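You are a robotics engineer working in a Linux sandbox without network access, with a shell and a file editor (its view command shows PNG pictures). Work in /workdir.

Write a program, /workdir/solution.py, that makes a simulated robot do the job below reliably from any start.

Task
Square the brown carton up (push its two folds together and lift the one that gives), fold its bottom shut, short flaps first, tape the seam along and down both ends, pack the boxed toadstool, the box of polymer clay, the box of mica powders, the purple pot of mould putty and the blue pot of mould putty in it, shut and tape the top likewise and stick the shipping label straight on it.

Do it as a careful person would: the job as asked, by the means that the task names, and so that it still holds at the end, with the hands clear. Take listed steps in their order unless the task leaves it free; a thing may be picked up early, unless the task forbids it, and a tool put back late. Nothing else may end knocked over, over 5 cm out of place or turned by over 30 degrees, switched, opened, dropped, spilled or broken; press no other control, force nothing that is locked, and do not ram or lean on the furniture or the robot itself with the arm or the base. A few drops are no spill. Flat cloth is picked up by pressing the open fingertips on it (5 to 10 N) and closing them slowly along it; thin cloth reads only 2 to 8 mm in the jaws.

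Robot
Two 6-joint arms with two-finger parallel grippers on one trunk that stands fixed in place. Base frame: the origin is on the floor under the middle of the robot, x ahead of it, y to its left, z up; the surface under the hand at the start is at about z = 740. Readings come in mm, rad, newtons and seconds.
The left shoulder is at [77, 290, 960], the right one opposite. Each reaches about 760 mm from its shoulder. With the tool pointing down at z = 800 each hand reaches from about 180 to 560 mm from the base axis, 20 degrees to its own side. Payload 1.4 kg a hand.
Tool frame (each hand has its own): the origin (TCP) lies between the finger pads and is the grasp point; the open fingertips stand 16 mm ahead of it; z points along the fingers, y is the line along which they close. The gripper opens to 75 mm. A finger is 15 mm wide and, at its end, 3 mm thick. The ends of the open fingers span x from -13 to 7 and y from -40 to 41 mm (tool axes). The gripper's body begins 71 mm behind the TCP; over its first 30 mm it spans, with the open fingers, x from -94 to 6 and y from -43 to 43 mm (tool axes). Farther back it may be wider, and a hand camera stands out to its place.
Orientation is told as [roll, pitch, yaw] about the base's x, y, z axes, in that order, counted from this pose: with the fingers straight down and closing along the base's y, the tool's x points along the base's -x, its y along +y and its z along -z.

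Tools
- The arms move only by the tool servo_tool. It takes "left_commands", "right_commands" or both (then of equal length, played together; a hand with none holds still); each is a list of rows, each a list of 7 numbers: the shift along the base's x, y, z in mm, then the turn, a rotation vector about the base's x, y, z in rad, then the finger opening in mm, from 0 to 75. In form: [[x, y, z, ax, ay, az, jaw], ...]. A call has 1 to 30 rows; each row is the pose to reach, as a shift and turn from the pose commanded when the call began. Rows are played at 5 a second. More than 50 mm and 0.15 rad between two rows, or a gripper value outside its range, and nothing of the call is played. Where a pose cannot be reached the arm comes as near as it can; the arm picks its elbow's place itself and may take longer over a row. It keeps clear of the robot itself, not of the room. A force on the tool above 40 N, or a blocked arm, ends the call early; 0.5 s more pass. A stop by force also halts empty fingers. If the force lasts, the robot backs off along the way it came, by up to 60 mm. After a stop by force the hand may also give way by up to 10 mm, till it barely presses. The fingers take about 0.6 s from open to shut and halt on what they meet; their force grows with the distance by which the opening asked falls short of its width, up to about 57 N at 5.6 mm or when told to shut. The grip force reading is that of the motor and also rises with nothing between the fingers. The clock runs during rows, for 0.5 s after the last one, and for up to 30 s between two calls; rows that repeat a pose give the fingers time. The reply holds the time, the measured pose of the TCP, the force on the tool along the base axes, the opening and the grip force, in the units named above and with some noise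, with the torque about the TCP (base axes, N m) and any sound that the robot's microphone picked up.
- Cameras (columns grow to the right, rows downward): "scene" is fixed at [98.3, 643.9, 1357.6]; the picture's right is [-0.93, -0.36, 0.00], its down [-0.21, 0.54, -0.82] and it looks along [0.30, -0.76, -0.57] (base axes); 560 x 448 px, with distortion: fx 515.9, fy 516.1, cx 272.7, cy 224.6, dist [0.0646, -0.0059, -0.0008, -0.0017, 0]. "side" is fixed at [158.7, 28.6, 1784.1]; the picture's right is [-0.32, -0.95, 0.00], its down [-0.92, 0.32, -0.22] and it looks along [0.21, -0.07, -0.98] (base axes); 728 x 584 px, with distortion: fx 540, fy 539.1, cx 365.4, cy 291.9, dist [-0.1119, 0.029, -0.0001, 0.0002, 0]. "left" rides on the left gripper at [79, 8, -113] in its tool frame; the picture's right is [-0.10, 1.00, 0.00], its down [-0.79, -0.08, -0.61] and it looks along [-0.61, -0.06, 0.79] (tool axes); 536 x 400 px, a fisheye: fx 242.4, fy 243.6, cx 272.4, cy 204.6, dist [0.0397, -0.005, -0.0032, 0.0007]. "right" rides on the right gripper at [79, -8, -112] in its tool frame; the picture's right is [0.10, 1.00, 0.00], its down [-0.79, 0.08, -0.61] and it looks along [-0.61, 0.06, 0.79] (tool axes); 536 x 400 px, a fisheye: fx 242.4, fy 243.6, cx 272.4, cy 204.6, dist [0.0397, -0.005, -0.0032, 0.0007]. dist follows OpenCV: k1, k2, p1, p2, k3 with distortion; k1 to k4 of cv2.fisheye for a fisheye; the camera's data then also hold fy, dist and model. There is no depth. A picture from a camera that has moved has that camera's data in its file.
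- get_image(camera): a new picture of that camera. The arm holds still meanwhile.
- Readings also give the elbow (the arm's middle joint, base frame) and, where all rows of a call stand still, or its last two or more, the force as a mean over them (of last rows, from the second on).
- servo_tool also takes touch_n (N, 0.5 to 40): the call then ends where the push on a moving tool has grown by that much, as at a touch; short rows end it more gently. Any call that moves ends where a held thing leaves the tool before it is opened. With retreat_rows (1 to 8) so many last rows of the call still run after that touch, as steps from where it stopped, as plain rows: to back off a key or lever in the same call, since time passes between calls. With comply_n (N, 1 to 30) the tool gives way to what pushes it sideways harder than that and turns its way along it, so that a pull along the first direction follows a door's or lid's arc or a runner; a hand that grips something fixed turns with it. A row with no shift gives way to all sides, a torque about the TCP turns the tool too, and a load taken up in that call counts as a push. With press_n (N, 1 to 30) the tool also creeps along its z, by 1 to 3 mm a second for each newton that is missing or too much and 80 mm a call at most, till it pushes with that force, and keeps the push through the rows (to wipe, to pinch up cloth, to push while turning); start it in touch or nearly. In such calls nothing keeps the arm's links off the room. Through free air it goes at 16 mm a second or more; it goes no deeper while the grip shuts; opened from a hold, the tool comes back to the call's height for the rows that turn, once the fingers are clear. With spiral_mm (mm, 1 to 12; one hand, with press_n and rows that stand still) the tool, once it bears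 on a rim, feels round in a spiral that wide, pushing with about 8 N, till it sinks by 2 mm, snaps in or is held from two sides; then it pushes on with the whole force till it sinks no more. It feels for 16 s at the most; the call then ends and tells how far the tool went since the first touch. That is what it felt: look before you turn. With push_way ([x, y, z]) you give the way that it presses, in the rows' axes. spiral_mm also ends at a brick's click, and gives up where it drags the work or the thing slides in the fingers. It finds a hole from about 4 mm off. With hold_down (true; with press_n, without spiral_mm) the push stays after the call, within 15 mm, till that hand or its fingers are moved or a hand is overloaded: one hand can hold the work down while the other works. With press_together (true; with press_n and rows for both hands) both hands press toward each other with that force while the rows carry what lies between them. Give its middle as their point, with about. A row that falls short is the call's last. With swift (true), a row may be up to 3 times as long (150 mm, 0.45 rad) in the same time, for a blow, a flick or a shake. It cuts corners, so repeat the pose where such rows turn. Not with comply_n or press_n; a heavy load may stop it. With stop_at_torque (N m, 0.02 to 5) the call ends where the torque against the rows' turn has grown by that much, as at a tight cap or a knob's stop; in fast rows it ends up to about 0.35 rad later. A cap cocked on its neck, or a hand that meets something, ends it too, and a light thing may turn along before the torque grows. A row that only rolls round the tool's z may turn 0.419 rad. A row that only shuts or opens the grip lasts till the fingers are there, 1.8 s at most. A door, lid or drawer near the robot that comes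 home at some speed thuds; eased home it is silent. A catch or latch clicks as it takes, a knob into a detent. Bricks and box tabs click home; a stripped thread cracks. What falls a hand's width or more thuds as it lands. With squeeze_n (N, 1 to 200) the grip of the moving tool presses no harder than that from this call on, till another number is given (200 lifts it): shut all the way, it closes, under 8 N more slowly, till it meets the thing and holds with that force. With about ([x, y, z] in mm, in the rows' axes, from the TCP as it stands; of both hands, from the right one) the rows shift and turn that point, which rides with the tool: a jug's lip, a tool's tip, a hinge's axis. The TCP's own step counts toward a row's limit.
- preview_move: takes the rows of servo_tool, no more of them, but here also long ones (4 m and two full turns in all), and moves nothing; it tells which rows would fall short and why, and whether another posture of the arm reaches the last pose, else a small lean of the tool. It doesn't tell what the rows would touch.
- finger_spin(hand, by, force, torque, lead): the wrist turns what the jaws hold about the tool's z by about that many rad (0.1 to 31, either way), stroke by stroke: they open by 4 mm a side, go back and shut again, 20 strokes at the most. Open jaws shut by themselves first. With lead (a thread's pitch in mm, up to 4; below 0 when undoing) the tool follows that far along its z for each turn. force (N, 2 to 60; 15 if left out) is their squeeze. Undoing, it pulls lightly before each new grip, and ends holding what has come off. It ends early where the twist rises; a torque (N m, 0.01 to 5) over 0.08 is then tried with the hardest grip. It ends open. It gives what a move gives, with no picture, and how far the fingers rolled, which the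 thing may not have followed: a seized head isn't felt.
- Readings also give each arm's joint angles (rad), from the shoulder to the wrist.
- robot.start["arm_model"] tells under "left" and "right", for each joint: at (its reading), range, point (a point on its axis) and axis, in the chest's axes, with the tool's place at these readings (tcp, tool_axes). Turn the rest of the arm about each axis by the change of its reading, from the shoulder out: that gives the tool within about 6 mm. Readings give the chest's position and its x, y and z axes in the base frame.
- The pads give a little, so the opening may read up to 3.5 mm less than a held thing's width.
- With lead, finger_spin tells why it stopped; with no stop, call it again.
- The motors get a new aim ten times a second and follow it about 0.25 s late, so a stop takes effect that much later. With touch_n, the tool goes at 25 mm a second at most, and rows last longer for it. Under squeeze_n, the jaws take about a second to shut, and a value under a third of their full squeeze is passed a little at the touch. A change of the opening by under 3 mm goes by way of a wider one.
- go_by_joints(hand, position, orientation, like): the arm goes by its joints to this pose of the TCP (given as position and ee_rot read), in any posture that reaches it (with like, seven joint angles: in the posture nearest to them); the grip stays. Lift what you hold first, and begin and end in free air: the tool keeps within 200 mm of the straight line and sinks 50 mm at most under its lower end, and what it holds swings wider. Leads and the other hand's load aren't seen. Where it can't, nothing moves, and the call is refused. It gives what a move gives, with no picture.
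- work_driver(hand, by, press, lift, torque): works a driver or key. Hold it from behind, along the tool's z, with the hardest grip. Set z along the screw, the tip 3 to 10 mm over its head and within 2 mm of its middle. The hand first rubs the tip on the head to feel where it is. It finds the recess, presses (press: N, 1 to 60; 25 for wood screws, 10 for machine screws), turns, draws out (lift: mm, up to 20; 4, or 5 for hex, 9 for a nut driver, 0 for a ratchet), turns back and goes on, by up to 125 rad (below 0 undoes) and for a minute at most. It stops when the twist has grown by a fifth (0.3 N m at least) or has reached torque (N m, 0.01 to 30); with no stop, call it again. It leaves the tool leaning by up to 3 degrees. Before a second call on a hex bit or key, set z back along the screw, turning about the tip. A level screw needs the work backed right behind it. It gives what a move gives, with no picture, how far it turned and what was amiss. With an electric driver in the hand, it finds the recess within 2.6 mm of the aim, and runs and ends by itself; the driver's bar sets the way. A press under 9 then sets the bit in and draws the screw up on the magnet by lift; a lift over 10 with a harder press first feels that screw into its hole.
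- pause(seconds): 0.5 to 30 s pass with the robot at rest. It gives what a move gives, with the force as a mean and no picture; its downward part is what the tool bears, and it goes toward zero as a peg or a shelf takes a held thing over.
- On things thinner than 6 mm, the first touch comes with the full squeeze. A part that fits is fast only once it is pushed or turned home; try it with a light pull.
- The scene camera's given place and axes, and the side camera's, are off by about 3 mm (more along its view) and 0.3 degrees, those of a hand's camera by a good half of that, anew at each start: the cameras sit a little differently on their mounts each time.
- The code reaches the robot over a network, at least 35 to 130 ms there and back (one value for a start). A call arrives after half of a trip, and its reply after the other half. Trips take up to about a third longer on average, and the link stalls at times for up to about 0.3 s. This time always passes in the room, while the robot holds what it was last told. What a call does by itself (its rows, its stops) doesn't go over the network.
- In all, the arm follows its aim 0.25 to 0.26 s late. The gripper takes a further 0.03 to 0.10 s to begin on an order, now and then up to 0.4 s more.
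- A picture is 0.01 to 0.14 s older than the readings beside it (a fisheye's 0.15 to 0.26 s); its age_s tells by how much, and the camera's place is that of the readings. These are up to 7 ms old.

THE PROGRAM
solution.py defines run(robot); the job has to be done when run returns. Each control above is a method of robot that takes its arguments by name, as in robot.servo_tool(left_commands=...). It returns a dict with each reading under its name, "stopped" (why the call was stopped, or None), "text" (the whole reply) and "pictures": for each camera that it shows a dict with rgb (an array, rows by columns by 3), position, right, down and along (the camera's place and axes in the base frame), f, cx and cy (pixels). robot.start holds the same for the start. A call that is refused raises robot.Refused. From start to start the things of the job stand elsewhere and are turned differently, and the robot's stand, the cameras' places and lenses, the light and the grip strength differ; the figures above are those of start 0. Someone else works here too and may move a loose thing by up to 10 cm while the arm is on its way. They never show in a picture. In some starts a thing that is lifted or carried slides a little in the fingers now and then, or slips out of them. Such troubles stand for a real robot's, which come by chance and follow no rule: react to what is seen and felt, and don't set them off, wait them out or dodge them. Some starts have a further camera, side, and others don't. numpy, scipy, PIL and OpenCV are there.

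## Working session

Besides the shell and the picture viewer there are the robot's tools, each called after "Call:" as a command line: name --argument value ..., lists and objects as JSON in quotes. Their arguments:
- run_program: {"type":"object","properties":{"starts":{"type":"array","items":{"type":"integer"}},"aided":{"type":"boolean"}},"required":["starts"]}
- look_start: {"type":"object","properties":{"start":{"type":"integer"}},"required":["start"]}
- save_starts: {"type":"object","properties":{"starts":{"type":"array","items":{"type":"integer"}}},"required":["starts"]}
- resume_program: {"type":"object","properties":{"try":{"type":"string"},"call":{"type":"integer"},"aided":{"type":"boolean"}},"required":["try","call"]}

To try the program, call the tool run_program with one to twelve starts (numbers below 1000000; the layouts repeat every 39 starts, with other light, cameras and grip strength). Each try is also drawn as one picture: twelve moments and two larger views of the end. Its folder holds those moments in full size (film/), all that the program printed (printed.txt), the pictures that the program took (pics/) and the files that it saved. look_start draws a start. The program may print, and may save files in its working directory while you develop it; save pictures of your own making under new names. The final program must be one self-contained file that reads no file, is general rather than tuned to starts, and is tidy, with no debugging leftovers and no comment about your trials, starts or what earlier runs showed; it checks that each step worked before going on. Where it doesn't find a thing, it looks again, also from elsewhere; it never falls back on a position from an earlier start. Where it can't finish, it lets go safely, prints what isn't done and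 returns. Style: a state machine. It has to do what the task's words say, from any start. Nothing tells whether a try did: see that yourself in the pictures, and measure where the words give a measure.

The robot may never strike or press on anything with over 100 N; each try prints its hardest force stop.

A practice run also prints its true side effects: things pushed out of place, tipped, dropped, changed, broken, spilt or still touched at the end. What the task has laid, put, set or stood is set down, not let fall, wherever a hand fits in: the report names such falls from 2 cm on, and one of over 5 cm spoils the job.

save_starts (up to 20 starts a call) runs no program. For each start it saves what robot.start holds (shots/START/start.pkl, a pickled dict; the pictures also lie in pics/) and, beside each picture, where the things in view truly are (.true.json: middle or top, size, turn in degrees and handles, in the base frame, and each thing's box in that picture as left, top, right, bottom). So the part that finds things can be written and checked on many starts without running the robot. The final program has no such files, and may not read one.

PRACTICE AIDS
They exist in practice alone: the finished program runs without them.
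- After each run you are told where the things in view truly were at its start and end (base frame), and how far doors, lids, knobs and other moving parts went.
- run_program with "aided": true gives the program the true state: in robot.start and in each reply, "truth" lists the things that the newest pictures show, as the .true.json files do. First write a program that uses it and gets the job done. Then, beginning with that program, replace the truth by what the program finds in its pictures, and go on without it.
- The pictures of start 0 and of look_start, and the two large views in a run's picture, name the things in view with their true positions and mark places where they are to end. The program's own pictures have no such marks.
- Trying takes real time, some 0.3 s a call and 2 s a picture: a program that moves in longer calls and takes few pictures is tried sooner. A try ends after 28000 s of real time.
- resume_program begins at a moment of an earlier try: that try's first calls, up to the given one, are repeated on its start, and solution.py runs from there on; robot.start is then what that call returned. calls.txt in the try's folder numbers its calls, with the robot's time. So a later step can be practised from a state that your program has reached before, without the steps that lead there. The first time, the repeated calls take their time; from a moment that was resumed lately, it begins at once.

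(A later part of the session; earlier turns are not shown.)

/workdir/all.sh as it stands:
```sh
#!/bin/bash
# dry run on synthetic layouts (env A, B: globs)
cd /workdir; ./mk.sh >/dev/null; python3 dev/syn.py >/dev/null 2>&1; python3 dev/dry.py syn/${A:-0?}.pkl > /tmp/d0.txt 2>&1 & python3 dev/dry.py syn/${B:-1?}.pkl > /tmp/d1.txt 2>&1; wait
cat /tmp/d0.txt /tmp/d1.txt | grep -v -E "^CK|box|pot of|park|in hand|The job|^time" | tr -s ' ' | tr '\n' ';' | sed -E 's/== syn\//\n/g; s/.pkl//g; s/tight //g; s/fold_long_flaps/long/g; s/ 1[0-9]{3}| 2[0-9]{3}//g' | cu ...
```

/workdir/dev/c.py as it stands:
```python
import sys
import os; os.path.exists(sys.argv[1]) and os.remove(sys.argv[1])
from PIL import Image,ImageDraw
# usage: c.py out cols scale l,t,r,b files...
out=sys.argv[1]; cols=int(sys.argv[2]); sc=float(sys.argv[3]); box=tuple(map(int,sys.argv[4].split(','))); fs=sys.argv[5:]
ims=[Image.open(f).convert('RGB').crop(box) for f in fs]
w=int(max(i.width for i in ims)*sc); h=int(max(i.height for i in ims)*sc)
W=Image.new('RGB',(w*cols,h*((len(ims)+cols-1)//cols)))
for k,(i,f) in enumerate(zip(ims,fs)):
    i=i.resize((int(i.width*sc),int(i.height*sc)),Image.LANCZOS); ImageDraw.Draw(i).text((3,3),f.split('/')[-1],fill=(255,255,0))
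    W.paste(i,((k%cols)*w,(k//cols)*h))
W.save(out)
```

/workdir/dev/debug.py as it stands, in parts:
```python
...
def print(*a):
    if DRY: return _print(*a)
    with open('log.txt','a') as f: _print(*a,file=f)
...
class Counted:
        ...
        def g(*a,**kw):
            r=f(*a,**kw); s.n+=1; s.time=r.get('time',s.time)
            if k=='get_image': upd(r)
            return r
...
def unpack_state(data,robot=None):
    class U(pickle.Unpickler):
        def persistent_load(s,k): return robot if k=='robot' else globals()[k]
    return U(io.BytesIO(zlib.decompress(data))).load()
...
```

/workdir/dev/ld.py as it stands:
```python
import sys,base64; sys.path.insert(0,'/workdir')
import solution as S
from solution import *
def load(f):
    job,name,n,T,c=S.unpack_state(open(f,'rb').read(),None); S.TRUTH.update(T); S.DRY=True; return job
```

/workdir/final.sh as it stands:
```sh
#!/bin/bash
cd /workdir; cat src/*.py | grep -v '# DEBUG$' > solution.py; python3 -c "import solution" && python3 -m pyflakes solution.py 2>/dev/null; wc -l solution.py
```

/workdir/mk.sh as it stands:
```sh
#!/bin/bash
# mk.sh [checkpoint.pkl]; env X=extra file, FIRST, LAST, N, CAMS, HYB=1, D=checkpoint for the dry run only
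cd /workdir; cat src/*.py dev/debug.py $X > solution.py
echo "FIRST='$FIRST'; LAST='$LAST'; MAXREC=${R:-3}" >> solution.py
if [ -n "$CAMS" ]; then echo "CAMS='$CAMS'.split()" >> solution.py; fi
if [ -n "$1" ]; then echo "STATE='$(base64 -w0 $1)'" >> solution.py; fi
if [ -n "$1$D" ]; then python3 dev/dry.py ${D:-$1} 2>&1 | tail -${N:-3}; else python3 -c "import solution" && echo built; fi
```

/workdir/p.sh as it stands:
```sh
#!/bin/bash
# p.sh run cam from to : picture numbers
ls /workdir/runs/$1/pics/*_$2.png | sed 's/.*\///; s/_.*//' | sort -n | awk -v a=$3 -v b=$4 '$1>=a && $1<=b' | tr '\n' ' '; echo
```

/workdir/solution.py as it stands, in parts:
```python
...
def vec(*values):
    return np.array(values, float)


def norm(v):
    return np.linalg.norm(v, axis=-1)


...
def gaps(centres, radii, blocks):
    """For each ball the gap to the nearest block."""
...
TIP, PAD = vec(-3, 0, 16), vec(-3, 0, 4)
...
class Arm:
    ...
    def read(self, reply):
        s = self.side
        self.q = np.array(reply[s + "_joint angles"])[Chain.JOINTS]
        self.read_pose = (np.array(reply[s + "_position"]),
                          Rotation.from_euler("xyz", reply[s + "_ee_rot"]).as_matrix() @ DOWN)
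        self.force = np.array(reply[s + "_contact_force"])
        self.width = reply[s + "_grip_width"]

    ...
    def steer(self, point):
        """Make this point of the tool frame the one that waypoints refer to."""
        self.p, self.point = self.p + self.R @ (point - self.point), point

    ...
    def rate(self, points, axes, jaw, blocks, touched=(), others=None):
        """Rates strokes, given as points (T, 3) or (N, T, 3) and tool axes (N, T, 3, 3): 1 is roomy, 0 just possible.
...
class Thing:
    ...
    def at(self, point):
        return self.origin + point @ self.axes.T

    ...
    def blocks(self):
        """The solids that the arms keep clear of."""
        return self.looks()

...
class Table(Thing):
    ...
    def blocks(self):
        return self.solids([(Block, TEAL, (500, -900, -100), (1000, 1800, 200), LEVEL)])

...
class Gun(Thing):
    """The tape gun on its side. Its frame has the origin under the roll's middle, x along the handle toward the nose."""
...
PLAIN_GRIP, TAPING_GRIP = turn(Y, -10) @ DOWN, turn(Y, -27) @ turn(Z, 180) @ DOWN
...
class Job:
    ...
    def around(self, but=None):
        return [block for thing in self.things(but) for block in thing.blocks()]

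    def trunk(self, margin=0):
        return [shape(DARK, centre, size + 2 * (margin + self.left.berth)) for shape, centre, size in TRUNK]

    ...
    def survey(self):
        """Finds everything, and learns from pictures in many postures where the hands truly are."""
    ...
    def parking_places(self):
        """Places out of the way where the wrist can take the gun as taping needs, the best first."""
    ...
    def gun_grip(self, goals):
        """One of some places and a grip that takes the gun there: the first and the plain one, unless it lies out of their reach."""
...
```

Call:
resume_program --try "096_start390030" --call 152 --aided true

```text
start 390030: the program ran to its end; ended at 334 s after 82 calls; force stops 0; side effects: none; picture: runs/098_start390030/film.png
truly, at the start (base frame, mm): brown carton middle [497.0, -77.0, 742.0], turned -94.0 degrees; boxed toadstool middle [435.0, 94.0, 761.0], turned -176.0 degrees; brown carton inside top [453.0, -74.0, 818.0], turned -94.0 degrees; box of polymer clay middle [443.0, 186.0, 757.0], turned 115.0 degrees; box of mica powders middle [562.0, 236.0, 756.0], turned 164.0 degrees; pot of mould putty middle [299.0, 103.0, 761.0], turned -135.0 degrees; pot of mould putty middle [531.0, 105.0, 761.0], turned 89.0 degrees; shipping label middle [648.0, -348.0, 815.0], turned -103.0 degrees; brown carton back bottom flap middle [398.0, -221.0, 751.0], turned to 0.0 degrees (shut 90.0, open 0.0); brown carton front bottom flap middle [409.0, -71.0, 742.0], turned to 0.0 degrees (shut 90.0, open 0.0); brown carton left bottom flap middle [415.0, -41.0, 748.0], turned to 0.0 degrees (shut 90.0, open 0.0); brown carton right bottom flap middle [400.0, -251.0, 744.0], turned to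 -0.0 degrees (shut 90.0, open 0.0); brown carton back wall middle [487.0, -227.0, 751.0], turned to 178.0 degrees (shut 90.0, open 0.0); brown carton left wall middle [499.0, -47.0, 748.0], turned to 2.0 degrees (shut 90.0, open 0.0); brown carton right wall middle [484.0, -257.0, 744.0], turned to 2.0 degrees (shut 90.0, open 0.0); brown carton back top flap middle [575.0, -233.0, 751.0], turned to 0.0 degrees (shut 90.0, open 0.0)
truly, at the end (base frame, mm): brown carton middle [497.0, -77.0, 742.0], turned -94.0 degrees; boxed toadstool middle [435.0, 94.0, 761.0], turned -176.0 degrees; brown carton inside top [453.0, -74.0, 818.0], turned -94.0 degrees; box of polymer clay middle [443.0, 186.0, 757.0], turned 115.0 degrees; box of mica powders middle [562.0, 236.0, 756.0], turned 164.0 degrees; pot of mould putty middle [299.0, 103.0, 761.0], turned -135.0 degrees; pot of mould putty middle [531.0, 105.0, 761.0], turned 89.0 degrees; shipping label middle [648.0, -348.0, 815.0], turned -103.0 degrees; brown carton right top flap middle [569.0, -263.0, 744.0], turned to -0.0 degrees (shut 90.0, open 0.0); label feeder middle [674.0, -354.0, 777.0], turned -103.0 degrees; brown carton right wall middle [484.0, -257.0, 744.0], turned to 2.0 degrees (shut 90.0, open 0.0); brown carton back top flap middle [575.0, -233.0, 751.0], turned to 0.0 degrees (shut 90.0, open 0.0); brown carton back wall middle [487.0, -227.0, 751.0], turned to 178.0 degrees (shut 90.0, open 0.0); red tape gun middle [403.0, -472.0, 769.0], turned -4.0 degrees; brown carton left wall middle [499.0, -47.0, 748.0], turned to 2.0 degrees (shut 90.0, open 0.0); brown carton right bottom flap middle [400.0, -251.0, 744.0], turned to -0.0 degrees (shut 90.0, open 0.0)
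truly, parts that move: brown carton back bottom flap turns from 90 (shut) to 0 (open) degrees: 0 at the start, 0 to 0 on the way, 0 at the end; brown carton front bottom flap turns from 90 (shut) to 0 (open) degrees: 0 at the start, 0 to 0 on the way, 0 at the end; brown carton left bottom flap turns from 90 (shut) to 0 (open) degrees: 0 at the start, 0 to 0 on the way, 0 at the end; brown carton right bottom flap turns from 90 (shut) to 0 (open) degrees: -0 at the start, -0 to -0 on the way, -0 at the end; brown carton back wall turns from 90 (shut) to 0 (open) degrees: 178 at the start, 178 to 178 on the way, 178 at the end; brown carton left wall turns from 90 (shut) to 0 (open) degrees: 2 at the start, 2 to 2 on the way, 2 at the end; brown carton right wall turns from 90 (shut) to 0 (open) degrees: 2 at the start, 2 to 2 on the way, 2 at the end; brown carton back top flap turns from 90 (shut) to 0 (open) degrees: 0 at the start, 0 to 0 on the way, 0 at the end
parked (510,-519,44) true (511,-519,44)
```

```bash
cd /workdir; ./final.sh; R=$(ls runs | tail -1); echo $R; cut -c1-150 runs/$R/log.txt | grep -v "box\|pot\|clay\|powders\|toadstool\|purple\|blue\|carton" | head -50; python3 dev/c.py /tmp/a.png 6 0.8 0,20,330,330 $(for n in $(./p.sh $R side 0 999); do echo runs/$R/pics/${n}_side.png; done)
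```

```text
2230 solution.py
098_start390030
CK 103 recover t=231
5 recover gun (588,-503,114) guess (-12,-3,-5,0) err (-1,0,-1,0) 104/132/0% 
CK 119 park_gun t=243
11 confirm gun (588,-503,114) guess (-1,0,-1,0) err (-1,0,-1,0) 116/142/0% 
12 put  (497,-77,742|86,0) l(0,1,0)w75 r(0,-2,8)w22 
13 confirm gun (506,-524,44) guess (-1,7,1,0) err (-2,1,0,0) 119/138/0% 
CK 138 park_gun t=274
14 confirm gun (506,-524,44) guess (-2,1,0,0) err (-2,1,0,0) 110/137/0% 
15 put  (497,-77,742|86,0) l(0,2,0)w75 r(1,0,4)w22 
16 confirm gun (511,-519,44) guess (-6,2,1,0) err (-2,0,0,0) 107/135/0% 
CK 163 square t=306
CK 163 return_gun t=306
18 confirm gun (511,-519,44) guess (-2,0,0,0) err (-1,0,0,0) 108/135/0% 
19 put  (497,-77,742|86,0) l(0,2,-2)w75 r(-2,-1,1)w22 
20 confirm gun (441,-463,-3) guess (0,3,1,0) err (-1,1,0,0) 111/147/0% 
CK 180 finish t=330
CK 181 None t=334
```

View /tmp/a.png

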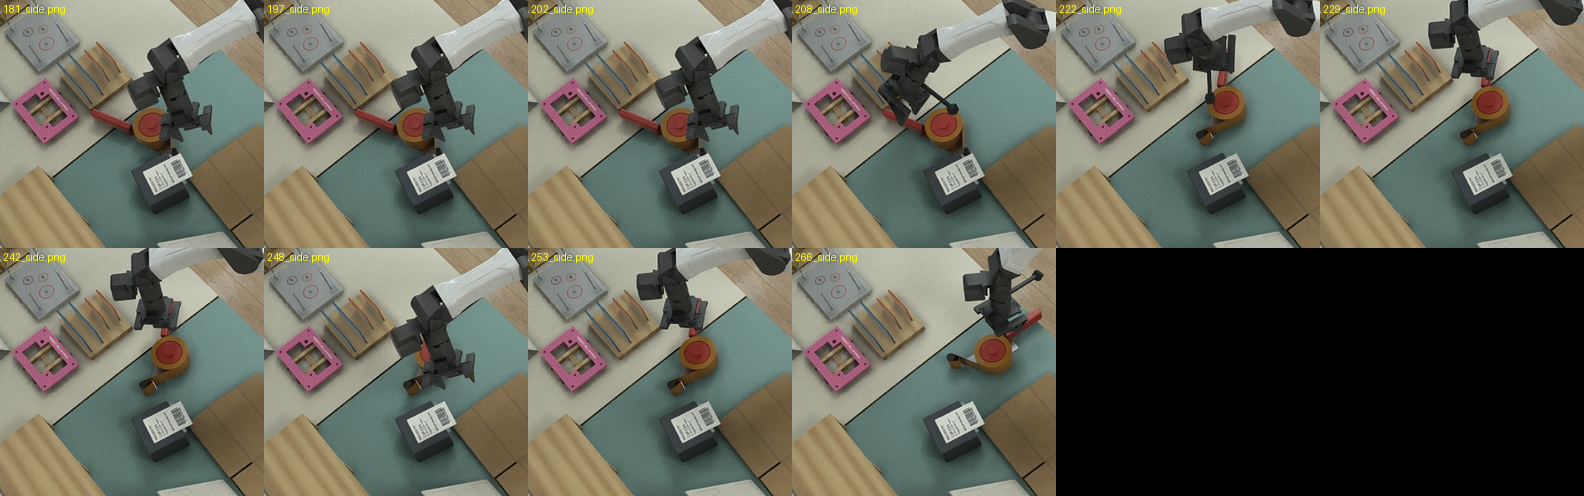

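```bash
cd /workdir; ./mk.sh; cat > dev/k6.py <<'E'
import sys; sys.path.insert(0,'/workdir/dev')
from ld import *
import glob,builtins
def old(self):
    arm, flat = self.right, self.carton
    arm.steer(PAD)
    places = [Gun(*self.table.at(vec(ahead, -aside, 0))[:2], heading) for ahead in range(80, 320, 20) for aside in (785, 810) for heading in range(0, 91, 5)]
    balls, axes = np.array([gun.at(Gun.balls[:, :3]) for gun in places]), np.array([gun.axes for gun in places])
    strokes = np.array([gun.at(Gun.GRIP + np.outer((0, 55), Z)) for gun in places])
    score = np.min([gaps(balls, Gun.balls[:, 3], self.around(self.gun) + flat.blocks()).min(-1) / 50, *[arm.rate(strokes, axes[:, None] @ grip, 65, self.trunk() + self.around(self.gun)) / 0.6 for grip in (PLAIN_GRIP, TAPING_GRIP)]], 0)
    return places[(np.minimum(score, 1) - norm(balls - self.gun.at(Gun.balls[:, :3])).mean(-1) / 1000).argmax()]
res=[]
for f in sorted(glob.glob('syn/[01]?.pkl')+glob.glob('runs/09[12]*/survey.pkl')+glob.glob('runs/088*/survey.pkl')):
    j=S.unpack_state(open(f,'rb').read(),None)[0]; j.slots=j.slots or {1:1}
    o=old(j); pl=j.parking_places(); g,G=j.gun_grip(pl); home=j.gun; j.gun=g; g2,G2=j.gun_grip([home,*j.parking_places()])
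    res.append((g.x,g.y,g.heading)==(o.x,o.y,o.heading) and G is PLAIN_GRIP and g2 is home and G2 is PLAIN_GRIP)
builtins.print(sum(res),len(res))
E
python3 dev/k6.py; A='0[01]' B='1[01]' ./all.sh; echo; grep -c "The job is done" /tmp/d0.txt /tmp/d1.txt; ./final.sh; diff old/solution_v14_clean.py solution.py; grep -n "DEBUG\|open(\|pickle\|truth" solution.py; mkdir -p old/src_v15; cp src/*.py old/src_v15/
```

```text
built
53 53

00; long left 0.03; long left -0.31; label 0.45 40 21 -1 r270(380,-150,125)c89[90,90,90,90];
01; long left 0.06; long left -0.30; label 0.49 35 13 -1 r270(480,-70,139)c89[90,90,90,90];
10; long left 0.00; long left -0.31; label 0.69 -25 29 1 r270(430,-100,133)c89[90,90,90,90];
11; long left 0.10; long left -0.29; label 0.75 35 9 -1 r270(480,-80,138)c89[90,90,90,90];

/tmp/d0.txt:2
/tmp/d1.txt:2
2230 solution.py
1195a1196,1198
> # Further grips on the gun's handle, the most upright first.
> SLANTING_GRIPS = np.array([turn(X, tilt) @ turn(Y, lean) @ turn(Z, flip) @ DOWN for tilt in sorted(range(-40, 41, 5), key=abs)
>                            for lean in sorted(range(-45, 26, 5), key=abs) for flip in (0, 180)])
1233a1237,1241
> def squared(grip):
>     """What becomes of a slanting grip on the gun if the jaws roll its handle square."""
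>     return turn(X, -math.degrees(math.atan(grip[2, 1] / grip[1, 1]))) @ grip
> 
> 
1806c1814,1815
<         check_grip(arm, thing.name, thing.width - 7, thing.width + 7)
---
>         slanting = isinstance(thing, Gun) and abs(axes[2, 1]) > 0.05
>         check_grip(arm, thing.name, thing.width - 7, thing.width + (17 if slanting else 7))
1808a1818,1819
>         if slanting and arm.width < thing.width + 5:
>             arm.carry(thing, point, squared(axes))
1849,1852c1860,1867
<     def park_gun(self):
<         """Lays the gun out of the way, turned so that the wrist can take it as taping needs."""
<         arm, flat = self.right, self.carton
<         arm.steer(PAD)
---
>     def rate_gun_grips(self, places, grips, blocks, touched=(), up=0):
>         """Rates grips on the handle for taking the gun from some places, or laying it there."""
>         strokes = np.array([gun.at(Gun.GRIP + np.outer((up, 55), Z)) for gun in places])
>         self.right.steer(PAD)
>         return self.right.rate(strokes, (np.array([gun.axes for gun in places]) @ grips)[:, None], 65, blocks, touched)
> 
>     def parking_places(self):
>         """Places out of the way where the wrist can take the gun as taping needs, the best first."""
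1855,1861c1870,1892
<         balls, axes = np.array([gun.at(Gun.balls[:, :3]) for gun in places]), np.array([gun.axes for gun in places])
<         strokes = np.array([gun.at(Gun.GRIP + np.outer((0, 55), Z)) for gun in places])
<         score = np.min([gaps(balls, Gun.balls[:, 3], self.around(self.gun) + flat.blocks()).min(-1) / 50,
<                         *[arm.rate(strokes, axes[:, None] @ grip, 65, self.trunk() + self.around(self.gun)) / 0.6
<                           for grip in (PLAIN_GRIP, TAPING_GRIP)]], 0)
<         best = (np.minimum(score, 1) - norm(balls - self.gun.at(Gun.balls[:, :3])).mean(-1) / 1000).argmax()
<         self.take(arm, self.gun, self.gun.at(Gun.GRIP), self.gun.axes @ PLAIN_GRIP)
---
>         balls, around = np.array([gun.at(Gun.balls[:, :3]) for gun in places]), self.around(self.gun)
>         free = gaps(balls, Gun.balls[:, 3], around + self.carton.blocks()).min(-1) / 50
>         plain, taping = (self.rate_gun_grips(places, grip, self.trunk() + around) / 0.6 for grip in (PLAIN_GRIP, TAPING_GRIP))
>         cost = norm(balls - self.gun.at(Gun.balls[:, :3])).mean(-1) / 1000 - np.minimum(np.min([free, plain, taping], 0), 1)
>         best, *others = np.argsort(cost, kind="stable")
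>         return [places[best], *[places[i] for i in others if min(free[i], plain[i]) > 0.4]]
> 
>     def gun_grip(self, goals):
>         """One of some places and a grip that takes the gun there: the first and the plain one, unless it lies out of their reach."""
>         gun, blocks = self.gun, self.room(self.gun) + self.carton.blocks()
>         if self.rate_gun_grips([gun, goals[0]], PLAIN_GRIP, ()).min() > 0:
>             return goals[0], PLAIN_GRIP
>         for grip in SLANTING_GRIPS[self.rate_gun_grips([gun], SLANTING_GRIPS, blocks, gun.blocks(), up=8) > 0.4]:
>             able = np.minimum(self.rate_gun_grips(goals, grip, blocks, up=8), self.rate_gun_grips(goals, squared(grip), blocks)) > 0.3
>             if able.any():
>                 return goals[able.argmax()], grip
>         raise Trouble("the tape gun lies out of reach")
> 
>     def park_gun(self):
>         """Lays the gun out of the way, if need be in two stages."""
>         places = self.parking_places()
>         goal, grip = self.gun_grip(places)
>         self.take(self.right, self.gun, self.gun.at(Gun.GRIP), self.gun.axes @ grip)
1863,1864c1894,1895
<         self.lay_gun(places[best])
<         self.parked = True
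---
>         self.lay_gun(goal)
>         self.parked = goal is places[0]
1871a1903
>         """Lays the gun back where it was found, if need be in two stages."""
1873,1876c1905,1910
<         if home and not gun.close_to(home):
<             self.take(self.right, gun, gun.at(Gun.GRIP), gun.axes @ PLAIN_GRIP)
<             self.lay_gun(home)
<         return self.finish
---
>         if not home or gun.close_to(home):
>             return self.finish
>         goal, grip = self.gun_grip([home, *self.parking_places()])
>         self.take(self.right, gun, gun.at(Gun.GRIP), gun.axes @ grip)
>         self.lay_gun(goal)
>         return self.finish if goal is home else self.return_gun
```

Call:
run_program --starts '[585000,585001,585004,585005,585006,585007,585011,585012,585015,585017,585034,585035]'

```text
start 585000: the program ran to its end; ended at 2029 s after 1321 calls; force stops 0; side effects: none; picture: runs/099_start585000/film.png
truly, at the start (base frame, mm): brown carton middle [304.0, -113.0, 742.0], turned -85.0 degrees; boxed toadstool middle [444.0, 34.0, 761.0], turned -29.0 degrees; brown carton inside top [260.0, -116.0, 818.0], turned -85.0 degrees; box of polymer clay middle [561.0, 48.0, 757.0], turned -9.0 degrees; box of mica powders middle [473.0, 170.0, 756.0], turned 106.0 degrees; pot of mould putty middle [385.0, 164.0, 761.0], turned 79.0 degrees; pot of mould putty middle [298.0, 50.0, 761.0], turned 152.0 degrees; shipping label middle [606.0, -346.0, 815.0], turned -109.0 degrees; brown carton back wall middle [316.0, -262.0, 751.0], turned to 178.0 degrees (shut 90.0, open 0.0); brown carton left wall middle [302.0, -83.0, 748.0], turned to 2.0 degrees (shut 90.0, open 0.0); brown carton front bottom flap middle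 [216.0, -120.0, 742.0], turned to 0.0 degrees (shut 90.0, open 0.0); brown carton back bottom flap middle [228.0, -269.0, 751.0], turned to 0.0 degrees (shut 90.0, open 0.0); brown carton left bottom flap middle [217.0, -90.0, 748.0], turned to 0.0 degrees (shut 90.0, open 0.0); brown carton front top flap middle [393.0, -106.0, 742.0], turned to 0.0 degrees (shut 90.0, open 0.0); brown carton left top flap middle [386.0, -76.0, 748.0], turned to 0.0 degrees (shut 90.0, open 0.0); brown carton back top flap middle [405.0, -255.0, 751.0], turned to 0.0 degrees (shut 90.0, open 0.0)
truly, at the end (base frame, mm): brown carton middle [328.0, -208.0, 866.0], turned -52.0 degrees; boxed toadstool middle [439.0, 52.0, 761.0], turned -29.0 degrees; box of polymer clay middle [561.0, 48.0, 757.0], turned -9.0 degrees; box of mica powders middle [473.0, 170.0, 756.0], turned 106.0 degrees; pot of mould putty middle [385.0, 164.0, 761.0], turned 79.0 degrees; pot of mould putty middle [291.0, 55.0, 761.0], turned 153.0 degrees; shipping label middle [606.0, -346.0, 815.0], turned -109.0 degrees; brown carton front bottom flap middle [352.0, -190.0, 940.0], turned to 53.1 degrees (shut 90.0, open 0.0); brown carton right bottom flap middle [433.0, -216.0, 914.0], turned to 88.5 degrees (shut 90.0, open 0.0); brown carton back bottom flap middle [428.0, -136.0, 940.0], turned to 53.0 degrees (shut 90.0, open 0.0); brown carton left bottom flap middle [347.0, -109.0, 914.0], turned to 88.5 degrees (shut 90.0, open 0.0); brown carton right wall middle [456.0, -247.0, 866.0], turned to 88.2 degrees (shut 90.0, open 0.0); brown carton back wall middle [452.0, -117.0, 866.0], turned to 91.8 degrees (shut 90.0, open 0.0); brown carton left wall middle [324.0, -79.0, 866.0], turned to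 88.2 degrees (shut 90.0, open 0.0); brown carton right top flap middle [456.0, -247.0, 782.0], turned to 0.0 degrees (shut 90.0, open 0.0); brown carton front top flap middle [329.0, -208.0, 778.0], turned to 1.5 degrees (shut 90.0, open 0.0)
truly, parts that move: brown carton back wall turns from 90 (shut) to 0 (open) degrees: 178 at the start, 45 to 178 on the way, 91.8 at the end; brown carton left wall turns from 90 (shut) to 0 (open) degrees: 2 at the start, 2 to 135 on the way, 88.2 at the end; brown carton front bottom flap turns from 90 (shut) to 0 (open) degrees: 0 at the start, -2.4 to 90.3 on the way, 53.1 at the end; brown carton back bottom flap turns from 90 (shut) to 0 (open) degrees: 0 at the start, -21.5 to 90.3 on the way, 53 at the end; brown carton left bottom flap turns from 90 (shut) to 0 (open) degrees: 0 at the start, 0 to 148.9 on the way, 88.5 at the end; brown carton front top flap turns from 90 (shut) to 0 (open) degrees: 0 at the start, -0.3 to 1.9 on the way, 1.5 at the end; brown carton left top flap turns from 90 (shut) to 0 (open) degrees: 0 at the start, 0 to 0.6 on the way, 0.4 at the end; brown carton back top flap turns from 90 (shut) to 0 (open) degrees: 0 at the start, 0 to 1.6 on the way, 1.4 at the end
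tape: stopped in row 11 (right hand): the held thing left the tool; the commanded pose is now the measured one
press_long_flaps: the long flaps do not lie flat
tape: the tape gun has moved
tape: the right hand has no hold of the tape gun
tape: the tape gun has moved
tape: the right hand has no hold of the tape gun
tape: the tape gun has moved
tape: the right hand has no hold of the tape gun
tape: the tape gun has moved
tape: the right hand has no hold of the tape gun
Not done: shutting and taping the bottom, packing the box of polymer clay, packing the boxed toadstool, packing the box of mica powders, packing the purple pot of mould putty, packing the blue pot of mould putty, shutting and taping the top, sticking the label on, putting the tape gun back

start 585001: the program ran to its end; ended at 1763 s after 994 calls; force stops 0; side effects: none; picture: runs/099_start585001/film.png
truly, at the start (base frame, mm): brown carton middle [505.0, 35.0, 742.0], turned -90.0 degrees; boxed toadstool middle [611.0, 346.0, 761.0], turned 155.0 degrees; brown carton inside top [460.0, 35.0, 818.0], turned -90.0 degrees; box of polymer clay middle [553.0, 222.0, 757.0], turned -32.0 degrees; box of mica powders middle [638.0, 186.0, 756.0], turned -100.0 degrees; pot of mould putty middle [460.0, 227.0, 761.0], turned 107.0 degrees; pot of mould putty middle [417.0, 336.0, 761.0], turned 16.0 degrees; shipping label middle [675.0, -285.0, 815.0], turned -90.0 degrees; brown carton back bottom flap middle [416.0, -115.0, 751.0], turned to 0.0 degrees (shut 90.0, open 0.0); brown carton front bottom flap middle [416.0, 35.0, 742.0], turned to 0.0 degrees (shut 90.0, open 0.0); brown carton left bottom flap middle [420.0, 65.0, 748.0], turned to 0.0 degrees (shut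 90.0, open 0.0); brown carton back wall middle [505.0, -115.0, 751.0], turned to 178.0 degrees (shut 90.0, open 0.0); brown carton left wall middle [505.0, 65.0, 748.0], turned to 2.0 degrees (shut 90.0, open 0.0); brown carton back top flap middle [594.0, -115.0, 751.0], turned to 0.0 degrees (shut 90.0, open 0.0); brown carton front top flap middle [594.0, 35.0, 742.0], turned to 0.0 degrees (shut 90.0, open 0.0); brown carton left top flap middle [590.0, 65.0, 748.0], turned to 0.0 degrees (shut 90.0, open 0.0)
truly, at the end (base frame, mm): brown carton middle [530.0, -20.0, 792.0], turned -41.0 degrees; shipping label middle [501.0, -56.0, 845.0], turned -134.0 degrees; brown carton left top flap middle [430.0, -33.0, 839.0], turned to 89.8 degrees (shut 90.0, open 0.0); brown carton right top flap middle [531.0, -125.0, 839.0], turned to 89.8 degrees (shut 90.0, open 0.0); brown carton back top flap middle [457.0, -110.0, 843.0], turned to 90.0 degrees (shut 90.0, open 0.0); brown carton front top flap middle [505.0, -49.0, 843.0], turned to 90.1 degrees (shut 90.0, open 0.0); brown carton left wall middle [401.0, -9.0, 792.0], turned to 88.1 degrees (shut 90.0, open 0.0); brown carton back wall middle [432.0, -138.0, 792.0], turned to 91.9 degrees (shut 90.0, open 0.0); brown carton right wall middle [561.0, -150.0, 792.0], turned to 88.1 degrees (shut 90.0, open 0.0); red tape gun middle [469.0, -380.0, 769.0], turned 5.0 degrees; label feeder middle [701.0, -285.0, 777.0], turned -90.0 degrees
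truly, parts that move: brown carton back bottom flap turns from 90 (shut) to 0 (open) degrees: 0 at the start, -17.1 to 90.3 on the way, 90 at the end; brown carton front bottom flap turns from 90 (shut) to 0 (open) degrees: 0 at the start, -3.4 to 90.3 on the way, 90 at the end; brown carton left bottom flap turns from 90 (shut) to 0 (open) degrees: 0 at the start, 0 to 152.6 on the way, 89.7 at the end; brown carton back wall turns from 90 (shut) to 0 (open) degrees: 178 at the start, 45 to 178 on the way, 91.9 at the end; brown carton left wall turns from 90 (shut) to 0 (open) degrees: 2 at the start, 2 to 135 on the way, 88.1 at the end; brown carton back top flap turns from 90 (shut) to 0 (open) degrees: 0 at the start, -8.3 to 90.3 on the way, 90 at the end; brown carton front top flap turns from 90 (shut) to 0 (open) degrees: 0 at the start, -22.8 to 90.3 on the way, 90.1 at the end; brown carton left top flap turns from 90 (shut) to 0 (open) degrees: 0 at the start, -12.3 to 130 on the way, 89.8 at the end
flare_flaps: the carton has moved
pack: the box of polymer clay has moved
The job is done.

start 585004: the program ran to its end; ended at 1529 s after 867 calls; force stops 0; side effects: none; picture: runs/099_start585004/film.png
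truly, at the start (base frame, mm): brown carton middle [399.0, -61.0, 742.0], turned -98.0 degrees; boxed toadstool middle [529.0, 244.0, 761.0], turned -168.0 degrees; brown carton inside top [355.0, -55.0, 818.0], turned -98.0 degrees; box of polymer clay middle [382.0, 249.0, 757.0], turned 69.0 degrees; box of mica powders middle [463.0, 114.0, 756.0], turned 71.0 degrees; pot of mould putty middle [333.0, 157.0, 761.0], turned 127.0 degrees; pot of mould putty middle [278.0, 260.0, 761.0], turned 25.0 degrees; shipping label middle [615.0, -261.0, 815.0], turned -69.0 degrees; brown carton front bottom flap middle [311.0, -49.0, 742.0], turned to 0.0 degrees (shut 90.0, open 0.0); brown carton left bottom flap middle [319.0, -20.0, 748.0], turned to 0.0 degrees (shut 90.0, open 0.0); brown carton back bottom flap middle [291.0, -198.0, 751.0], turned to 0.0 degrees (shut 90.0, open 0.0); brown carton left wall middle [403.0, -31.0, 748.0], turned to 2.0 degrees (shut 90.0, open 0.0); brown carton back wall middle [379.0, -210.0, 751.0], turned to 178.0 degrees (shut 90.0, open 0.0); brown carton right bottom flap middle [290.0, -228.0, 744.0], turned to -0.0 degrees (shut 90.0, open 0.0); brown carton right wall middle [374.0, -240.0, 744.0], turned to 2.0 degrees (shut 90.0, open 0.0); brown carton left top flap middle [487.0, -43.0, 748.0], turned to 0.0 degrees (shut 90.0, open 0.0)
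truly, at the end (base frame, mm): brown carton middle [472.0, -51.0, 792.0], turned -48.0 degrees; shipping label middle [443.0, -84.0, 845.0], turned 41.0 degrees; brown carton right top flap middle [461.0, -155.0, 839.0], turned to 89.8 degrees (shut 90.0, open 0.0); brown carton back top flap middle [389.0, -130.0, 843.0], turned to 89.9 degrees (shut 90.0, open 0.0); brown carton left top flap middle [371.0, -51.0, 839.0], turned to 89.8 degrees (shut 90.0, open 0.0); brown carton front top flap middle [444.0, -76.0, 843.0], turned to 90.2 degrees (shut 90.0, open 0.0); brown carton right wall middle [487.0, -183.0, 792.0], turned to 88.4 degrees (shut 90.0, open 0.0); brown carton back wall middle [360.0, -156.0, 792.0], turned to 91.6 degrees (shut 90.0, open 0.0); brown carton left wall middle [345.0, -24.0, 792.0], turned to 88.4 degrees (shut 90.0, open 0.0); red tape gun middle [378.0, -441.0, 769.0], turned 13.0 degrees; label feeder middle [639.0, -252.0, 777.0], turned -69.0 degrees; leaflet middle [712.0, 79.0, 873.0], turned -96.0 degrees
truly, parts that move: brown carton front bottom flap turns from 90 (shut) to 0 (open) degrees: 0 at the start, -2.8 to 90.3 on the way, 90 at the end; brown carton left bottom flap turns from 90 (shut) to 0 (open) degrees: 0 at the start, 0 to 153.4 on the way, 89.7 at the end; brown carton back bottom flap turns from 90 (shut) to 0 (open) degrees: 0 at the start, -19 to 90.3 on the way, 90 at the end; brown carton left wall turns from 90 (shut) to 0 (open) degrees: 2 at the start, 2 to 135 on the way, 88.4 at the end; brown carton back wall turns from 90 (shut) to 0 (open) degrees: 178 at the start, 45 to 178 on the way, 91.6 at the end; brown carton right bottom flap turns from 90 (shut) to 0 (open) degrees: -0 at the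 start, -1.7 to 131.7 on the way, 89.7 at the end; brown carton right wall turns from 90 (shut) to 0 (open) degrees: 2 at the start, 2 to 135 on the way, 88.4 at the end; brown carton left top flap turns from 90 (shut) to 0 (open) degrees: 0 at the start, -9 to 130 on the way, 89.8 at the end
The job is done.

start 585005: the program ran to its end; ended at 1557 s after 910 calls; force stops 0; side effects: none; picture: runs/099_start585005/film.png
truly, at the start (base frame, mm): brown carton middle [444.0, -36.0, 742.0], turned -78.0 degrees; boxed toadstool middle [385.0, 163.0, 761.0], turned 111.0 degrees; brown carton inside top [400.0, -45.0, 818.0], turned -78.0 degrees; box of polymer clay middle [360.0, 265.0, 757.0], turned 131.0 degrees; box of mica powders middle [536.0, 164.0, 756.0], turned -78.0 degrees; pot of mould putty middle [513.0, 282.0, 761.0], turned 99.0 degrees; pot of mould putty middle [272.0, 195.0, 761.0], turned 169.0 degrees; shipping label middle [664.0, -318.0, 815.0], turned -96.0 degrees; brown carton front bottom flap middle [357.0, -54.0, 742.0], turned to 0.0 degrees (shut 90.0, open 0.0); brown carton left bottom flap middle [355.0, -23.0, 748.0], turned to 0.0 degrees (shut 90.0, open 0.0); brown carton back bottom flap middle [387.0, -201.0, 751.0], turned to 0.0 degrees (shut 90.0, open 0.0); brown carton left wall middle [438.0, -6.0, 748.0], turned to 2.0 degrees (shut 90.0, open 0.0); brown carton back wall middle [474.0, -183.0, 751.0], turned to 178.0 degrees (shut 90.0, open 0.0); brown carton left top flap middle [521.0, 11.0, 748.0], turned to 0.0 degrees (shut 90.0, open 0.0); brown carton front top flap middle [531.0, -18.0, 742.0], turned to 0.0 degrees (shut 90.0, open 0.0); brown carton back top flap middle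 [561.0, -165.0, 751.0], turned to 0.0 degrees (shut 90.0, open 0.0)
truly, at the end (base frame, mm): brown carton middle [489.0, -63.0, 792.0], turned -49.0 degrees; shipping label middle [455.0, -92.0, 845.0], turned -140.0 degrees; brown carton right top flap middle [477.0, -167.0, 839.0], turned to 89.9 degrees (shut 90.0, open 0.0); brown carton back top flap middle [404.0, -142.0, 843.0], turned to 89.9 degrees (shut 90.0, open 0.0); brown carton left top flap middle [388.0, -62.0, 839.0], turned to 89.9 degrees (shut 90.0, open 0.0); brown carton front top flap middle [460.0, -88.0, 843.0], turned to 90.2 degrees (shut 90.0, open 0.0); brown carton right wall middle [502.0, -196.0, 792.0], turned to 88.4 degrees (shut 90.0, open 0.0); brown carton back wall middle [375.0, -167.0, 792.0], turned to 91.6 degrees (shut 90.0, open 0.0); brown carton left wall middle [362.0, -34.0, 792.0], turned to 88.4 degrees (shut 90.0, open 0.0); red tape gun middle [438.0, -372.0, 769.0], turned 7.0 degrees; leaflet middle [739.0, 77.0, 873.0], turned -93.0 degrees; label feeder middle [690.0, -321.0, 777.0], turned -96.0 degrees
truly, parts that move: brown carton front bottom flap turns from 90 (shut) to 0 (open) degrees: 0 at the start, -2.4 to 90.3 on the way, 90 at the end; brown carton left bottom flap turns from 90 (shut) to 0 (open) degrees: 0 at the start, 0 to 153.4 on the way, 89.7 at the end; brown carton back bottom flap turns from 90 (shut) to 0 (open) degrees: 0 at the start, -20.6 to 90.3 on the way, 90 at the end; brown carton left wall turns from 90 (shut) to 0 (open) degrees: 2 at the start, 2 to 135 on the way, 88.4 at the end; brown carton back wall turns from 90 (shut) to 0 (open) degrees: 178 at the start, 45 to 178 on the way, 91.6 at the end; brown carton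 left top flap turns from 90 (shut) to 0 (open) degrees: 0 at the start, -17.9 to 130 on the way, 89.9 at the end; brown carton front top flap turns from 90 (shut) to 0 (open) degrees: 0 at the start, -16.5 to 90.3 on the way, 90.2 at the end; brown carton back top flap turns from 90 (shut) to 0 (open) degrees: 0 at the start, -7.7 to 90.3 on the way, 89.9 at the end
pack: the blue pot of mould putty has moved
The job is done.

start 585006: the program ran to its end; ended at 1390 s after 803 calls; force stops 0; side effects: none; picture: runs/099_start585006/film.png
truly, at the start (base frame, mm): brown carton middle [353.0, -194.0, 742.0], turned -80.0 degrees; boxed toadstool middle [392.0, 20.0, 761.0], turned 4.0 degrees; brown carton inside top [309.0, -202.0, 818.0], turned -80.0 degrees; box of polymer clay middle [399.0, 141.0, 757.0], turned 68.0 degrees; box of mica powders middle [488.0, -4.0, 756.0], turned 62.0 degrees; pot of mould putty middle [269.0, 30.0, 761.0], turned -147.0 degrees; pot of mould putty middle [270.0, 128.0, 761.0], turned 116.0 degrees; shipping label middle [707.0, -439.0, 815.0], turned -128.0 degrees; brown carton back bottom flap middle [292.0, -358.0, 751.0], turned to 0.0 degrees (shut 90.0, open 0.0); brown carton front bottom flap middle [265.0, -210.0, 742.0], turned to 0.0 degrees (shut 90.0, open 0.0); brown carton left bottom flap middle [264.0, -180.0, 748.0], turned to 0.0 degrees (shut 90.0, open 0.0); brown carton back wall middle [379.0, -342.0, 751.0], turned to 178.0 degrees (shut 90.0, open 0.0); brown carton left wall middle [347.0, -165.0, 748.0], turned to 2.0 degrees (shut 90.0, open 0.0); brown carton right bottom flap middle [301.0, -387.0, 744.0], turned to -0.0 degrees (shut 90.0, open 0.0); brown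 carton right wall middle [385.0, -372.0, 744.0], turned to 2.0 degrees (shut 90.0, open 0.0); brown carton back top flap middle [467.0, -326.0, 751.0], turned to 0.0 degrees (shut 90.0, open 0.0)
truly, at the end (base frame, mm): brown carton middle [443.0, -155.0, 792.0], turned -60.0 degrees; shipping label middle [403.0, -179.0, 845.0], turned -150.0 degrees; brown carton left top flap middle [344.0, -136.0, 839.0], turned to 89.8 degrees (shut 90.0, open 0.0); brown carton right top flap middle [412.0, -255.0, 839.0], turned to 89.8 degrees (shut 90.0, open 0.0); brown carton front top flap middle [410.0, -174.0, 843.0], turned to 90.1 degrees (shut 90.0, open 0.0); brown carton back top flap middle [345.0, -216.0, 843.0], turned to 90.0 degrees (shut 90.0, open 0.0); brown carton left wall middle [323.0, -103.0, 792.0], turned to 88.4 degrees (shut 90.0, open 0.0); brown carton right wall middle [432.0, -287.0, 792.0], turned to 88.4 degrees (shut 90.0, open 0.0); brown carton back wall middle [312.0, -236.0, 792.0], turned to 91.6 degrees (shut 90.0, open 0.0); red tape gun middle [457.0, -554.0, 769.0], turned 15.0 degrees; leaflet middle [706.0, -70.0, 873.0], turned -92.0 degrees; label feeder middle [727.0, -456.0, 777.0], turned -128.0 degrees
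truly, parts that move: brown carton back bottom flap turns from 90 (shut) to 0 (open) degrees: 0 at the start, -22.3 to 90.3 on the way, 90 at the end; brown carton front bottom flap turns from 90 (shut) to 0 (open) degrees: 0 at the start, -4.1 to 90.3 on the way, 90 at the end; brown carton left bottom flap turns from 90 (shut) to 0 (open) degrees: 0 at the start, 0 to 156.5 on the way, 89.7 at the end; brown carton back wall turns from 90 (shut) to 0 (open) degrees: 178 at the start, 45 to 178 on the way, 91.6 at the end; brown carton left wall turns from 90 (shut) to 0 (open) degrees: 2 at the start, 2 to 135 on the way, 88.4 at the end; brown carton right bottom flap turns from 90 (shut) to 0 (open) degrees: -0 at the start, -1.8 to 139.3 on the way, 89.7 at the end; brown carton right wall turns from 90 (shut) to 0 (open) degrees: 2 at the start, 2 to 135 on the way, 88.4 at the end; brown carton back top flap turns from 90 (shut) to 0 (open) degrees: 0 at the start, -7 to 90.3 on the way, 90 at the end
The job is done.

start 585007: the program ran to its end; ended at 1594 s after 951 calls; force stops 0; side effects: none; picture: runs/099_start585007/film.png
truly, at the start (base frame, mm): brown carton middle [355.0, -15.0, 742.0], turned -90.0 degrees; boxed toadstool middle [523.0, 25.0, 761.0], turned 72.0 degrees; brown carton inside top [310.0, -15.0, 818.0], turned -90.0 degrees; box of polymer clay middle [367.0, 269.0, 757.0], turned 67.0 degrees; box of mica powders middle [407.0, 156.0, 756.0], turned 55.0 degrees; pot of mould putty middle [260.0, 268.0, 761.0], turned 159.0 degrees; pot of mould putty middle [458.0, 263.0, 761.0], turned 165.0 degrees; shipping label middle [525.0, -335.0, 815.0], turned -90.0 degrees; brown carton back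 wall middle [355.0, -165.0, 751.0], turned to 178.0 degrees (shut 90.0, open 0.0); brown carton back bottom flap middle [266.0, -165.0, 751.0], turned to 0.0 degrees (shut 90.0, open 0.0); brown carton back top flap middle [444.0, -165.0, 751.0], turned to 0.0 degrees (shut 90.0, open 0.0); brown carton front bottom flap middle [266.0, -15.0, 742.0], turned to 0.0 degrees (shut 90.0, open 0.0); brown carton left wall middle [355.0, 15.0, 748.0], turned to 2.0 degrees (shut 90.0, open 0.0); brown carton left bottom flap middle [270.0, 15.0, 748.0], turned to 0.0 degrees (shut 90.0, open 0.0); brown carton front top flap middle [444.0, -15.0, 742.0], turned to 0.0 degrees (shut 90.0, open 0.0); brown carton left top flap middle [440.0, 15.0, 748.0], turned to 0.0 degrees (shut 90.0, open 0.0)
truly, at the end (base frame, mm): brown carton middle [465.0, -70.0, 792.0], turned -47.0 degrees; shipping label middle [437.0, -103.0, 845.0], turned 44.0 degrees; brown carton right top flap middle [458.0, -175.0, 839.0], turned to 89.8 degrees (shut 90.0, open 0.0); brown carton left top flap middle [365.0, -74.0, 839.0], turned to 89.8 degrees (shut 90.0, open 0.0); brown carton back top flap middle [385.0, -153.0, 843.0], turned to 89.9 degrees (shut 90.0, open 0.0); brown carton front top flap middle [438.0, -96.0, 843.0], turned to 90.1 degrees (shut 90.0, open 0.0); brown carton right wall middle [485.0, -202.0, 792.0], turned to 88.0 degrees (shut 90.0, open 0.0); brown carton left wall middle [338.0, -47.0, 792.0], turned to 88.0 degrees (shut 90.0, open 0.0); brown carton back wall middle [357.0, -179.0, 792.0], turned to 92.0 degrees (shut 90.0, open 0.0); label feeder middle [551.0, -335.0, 777.0], turned -90.0 degrees; red tape gun middle [318.0, -429.0, 769.0], turned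 5.0 degrees; leaflet middle [674.0, 70.0, 873.0], turned -90.0 degrees
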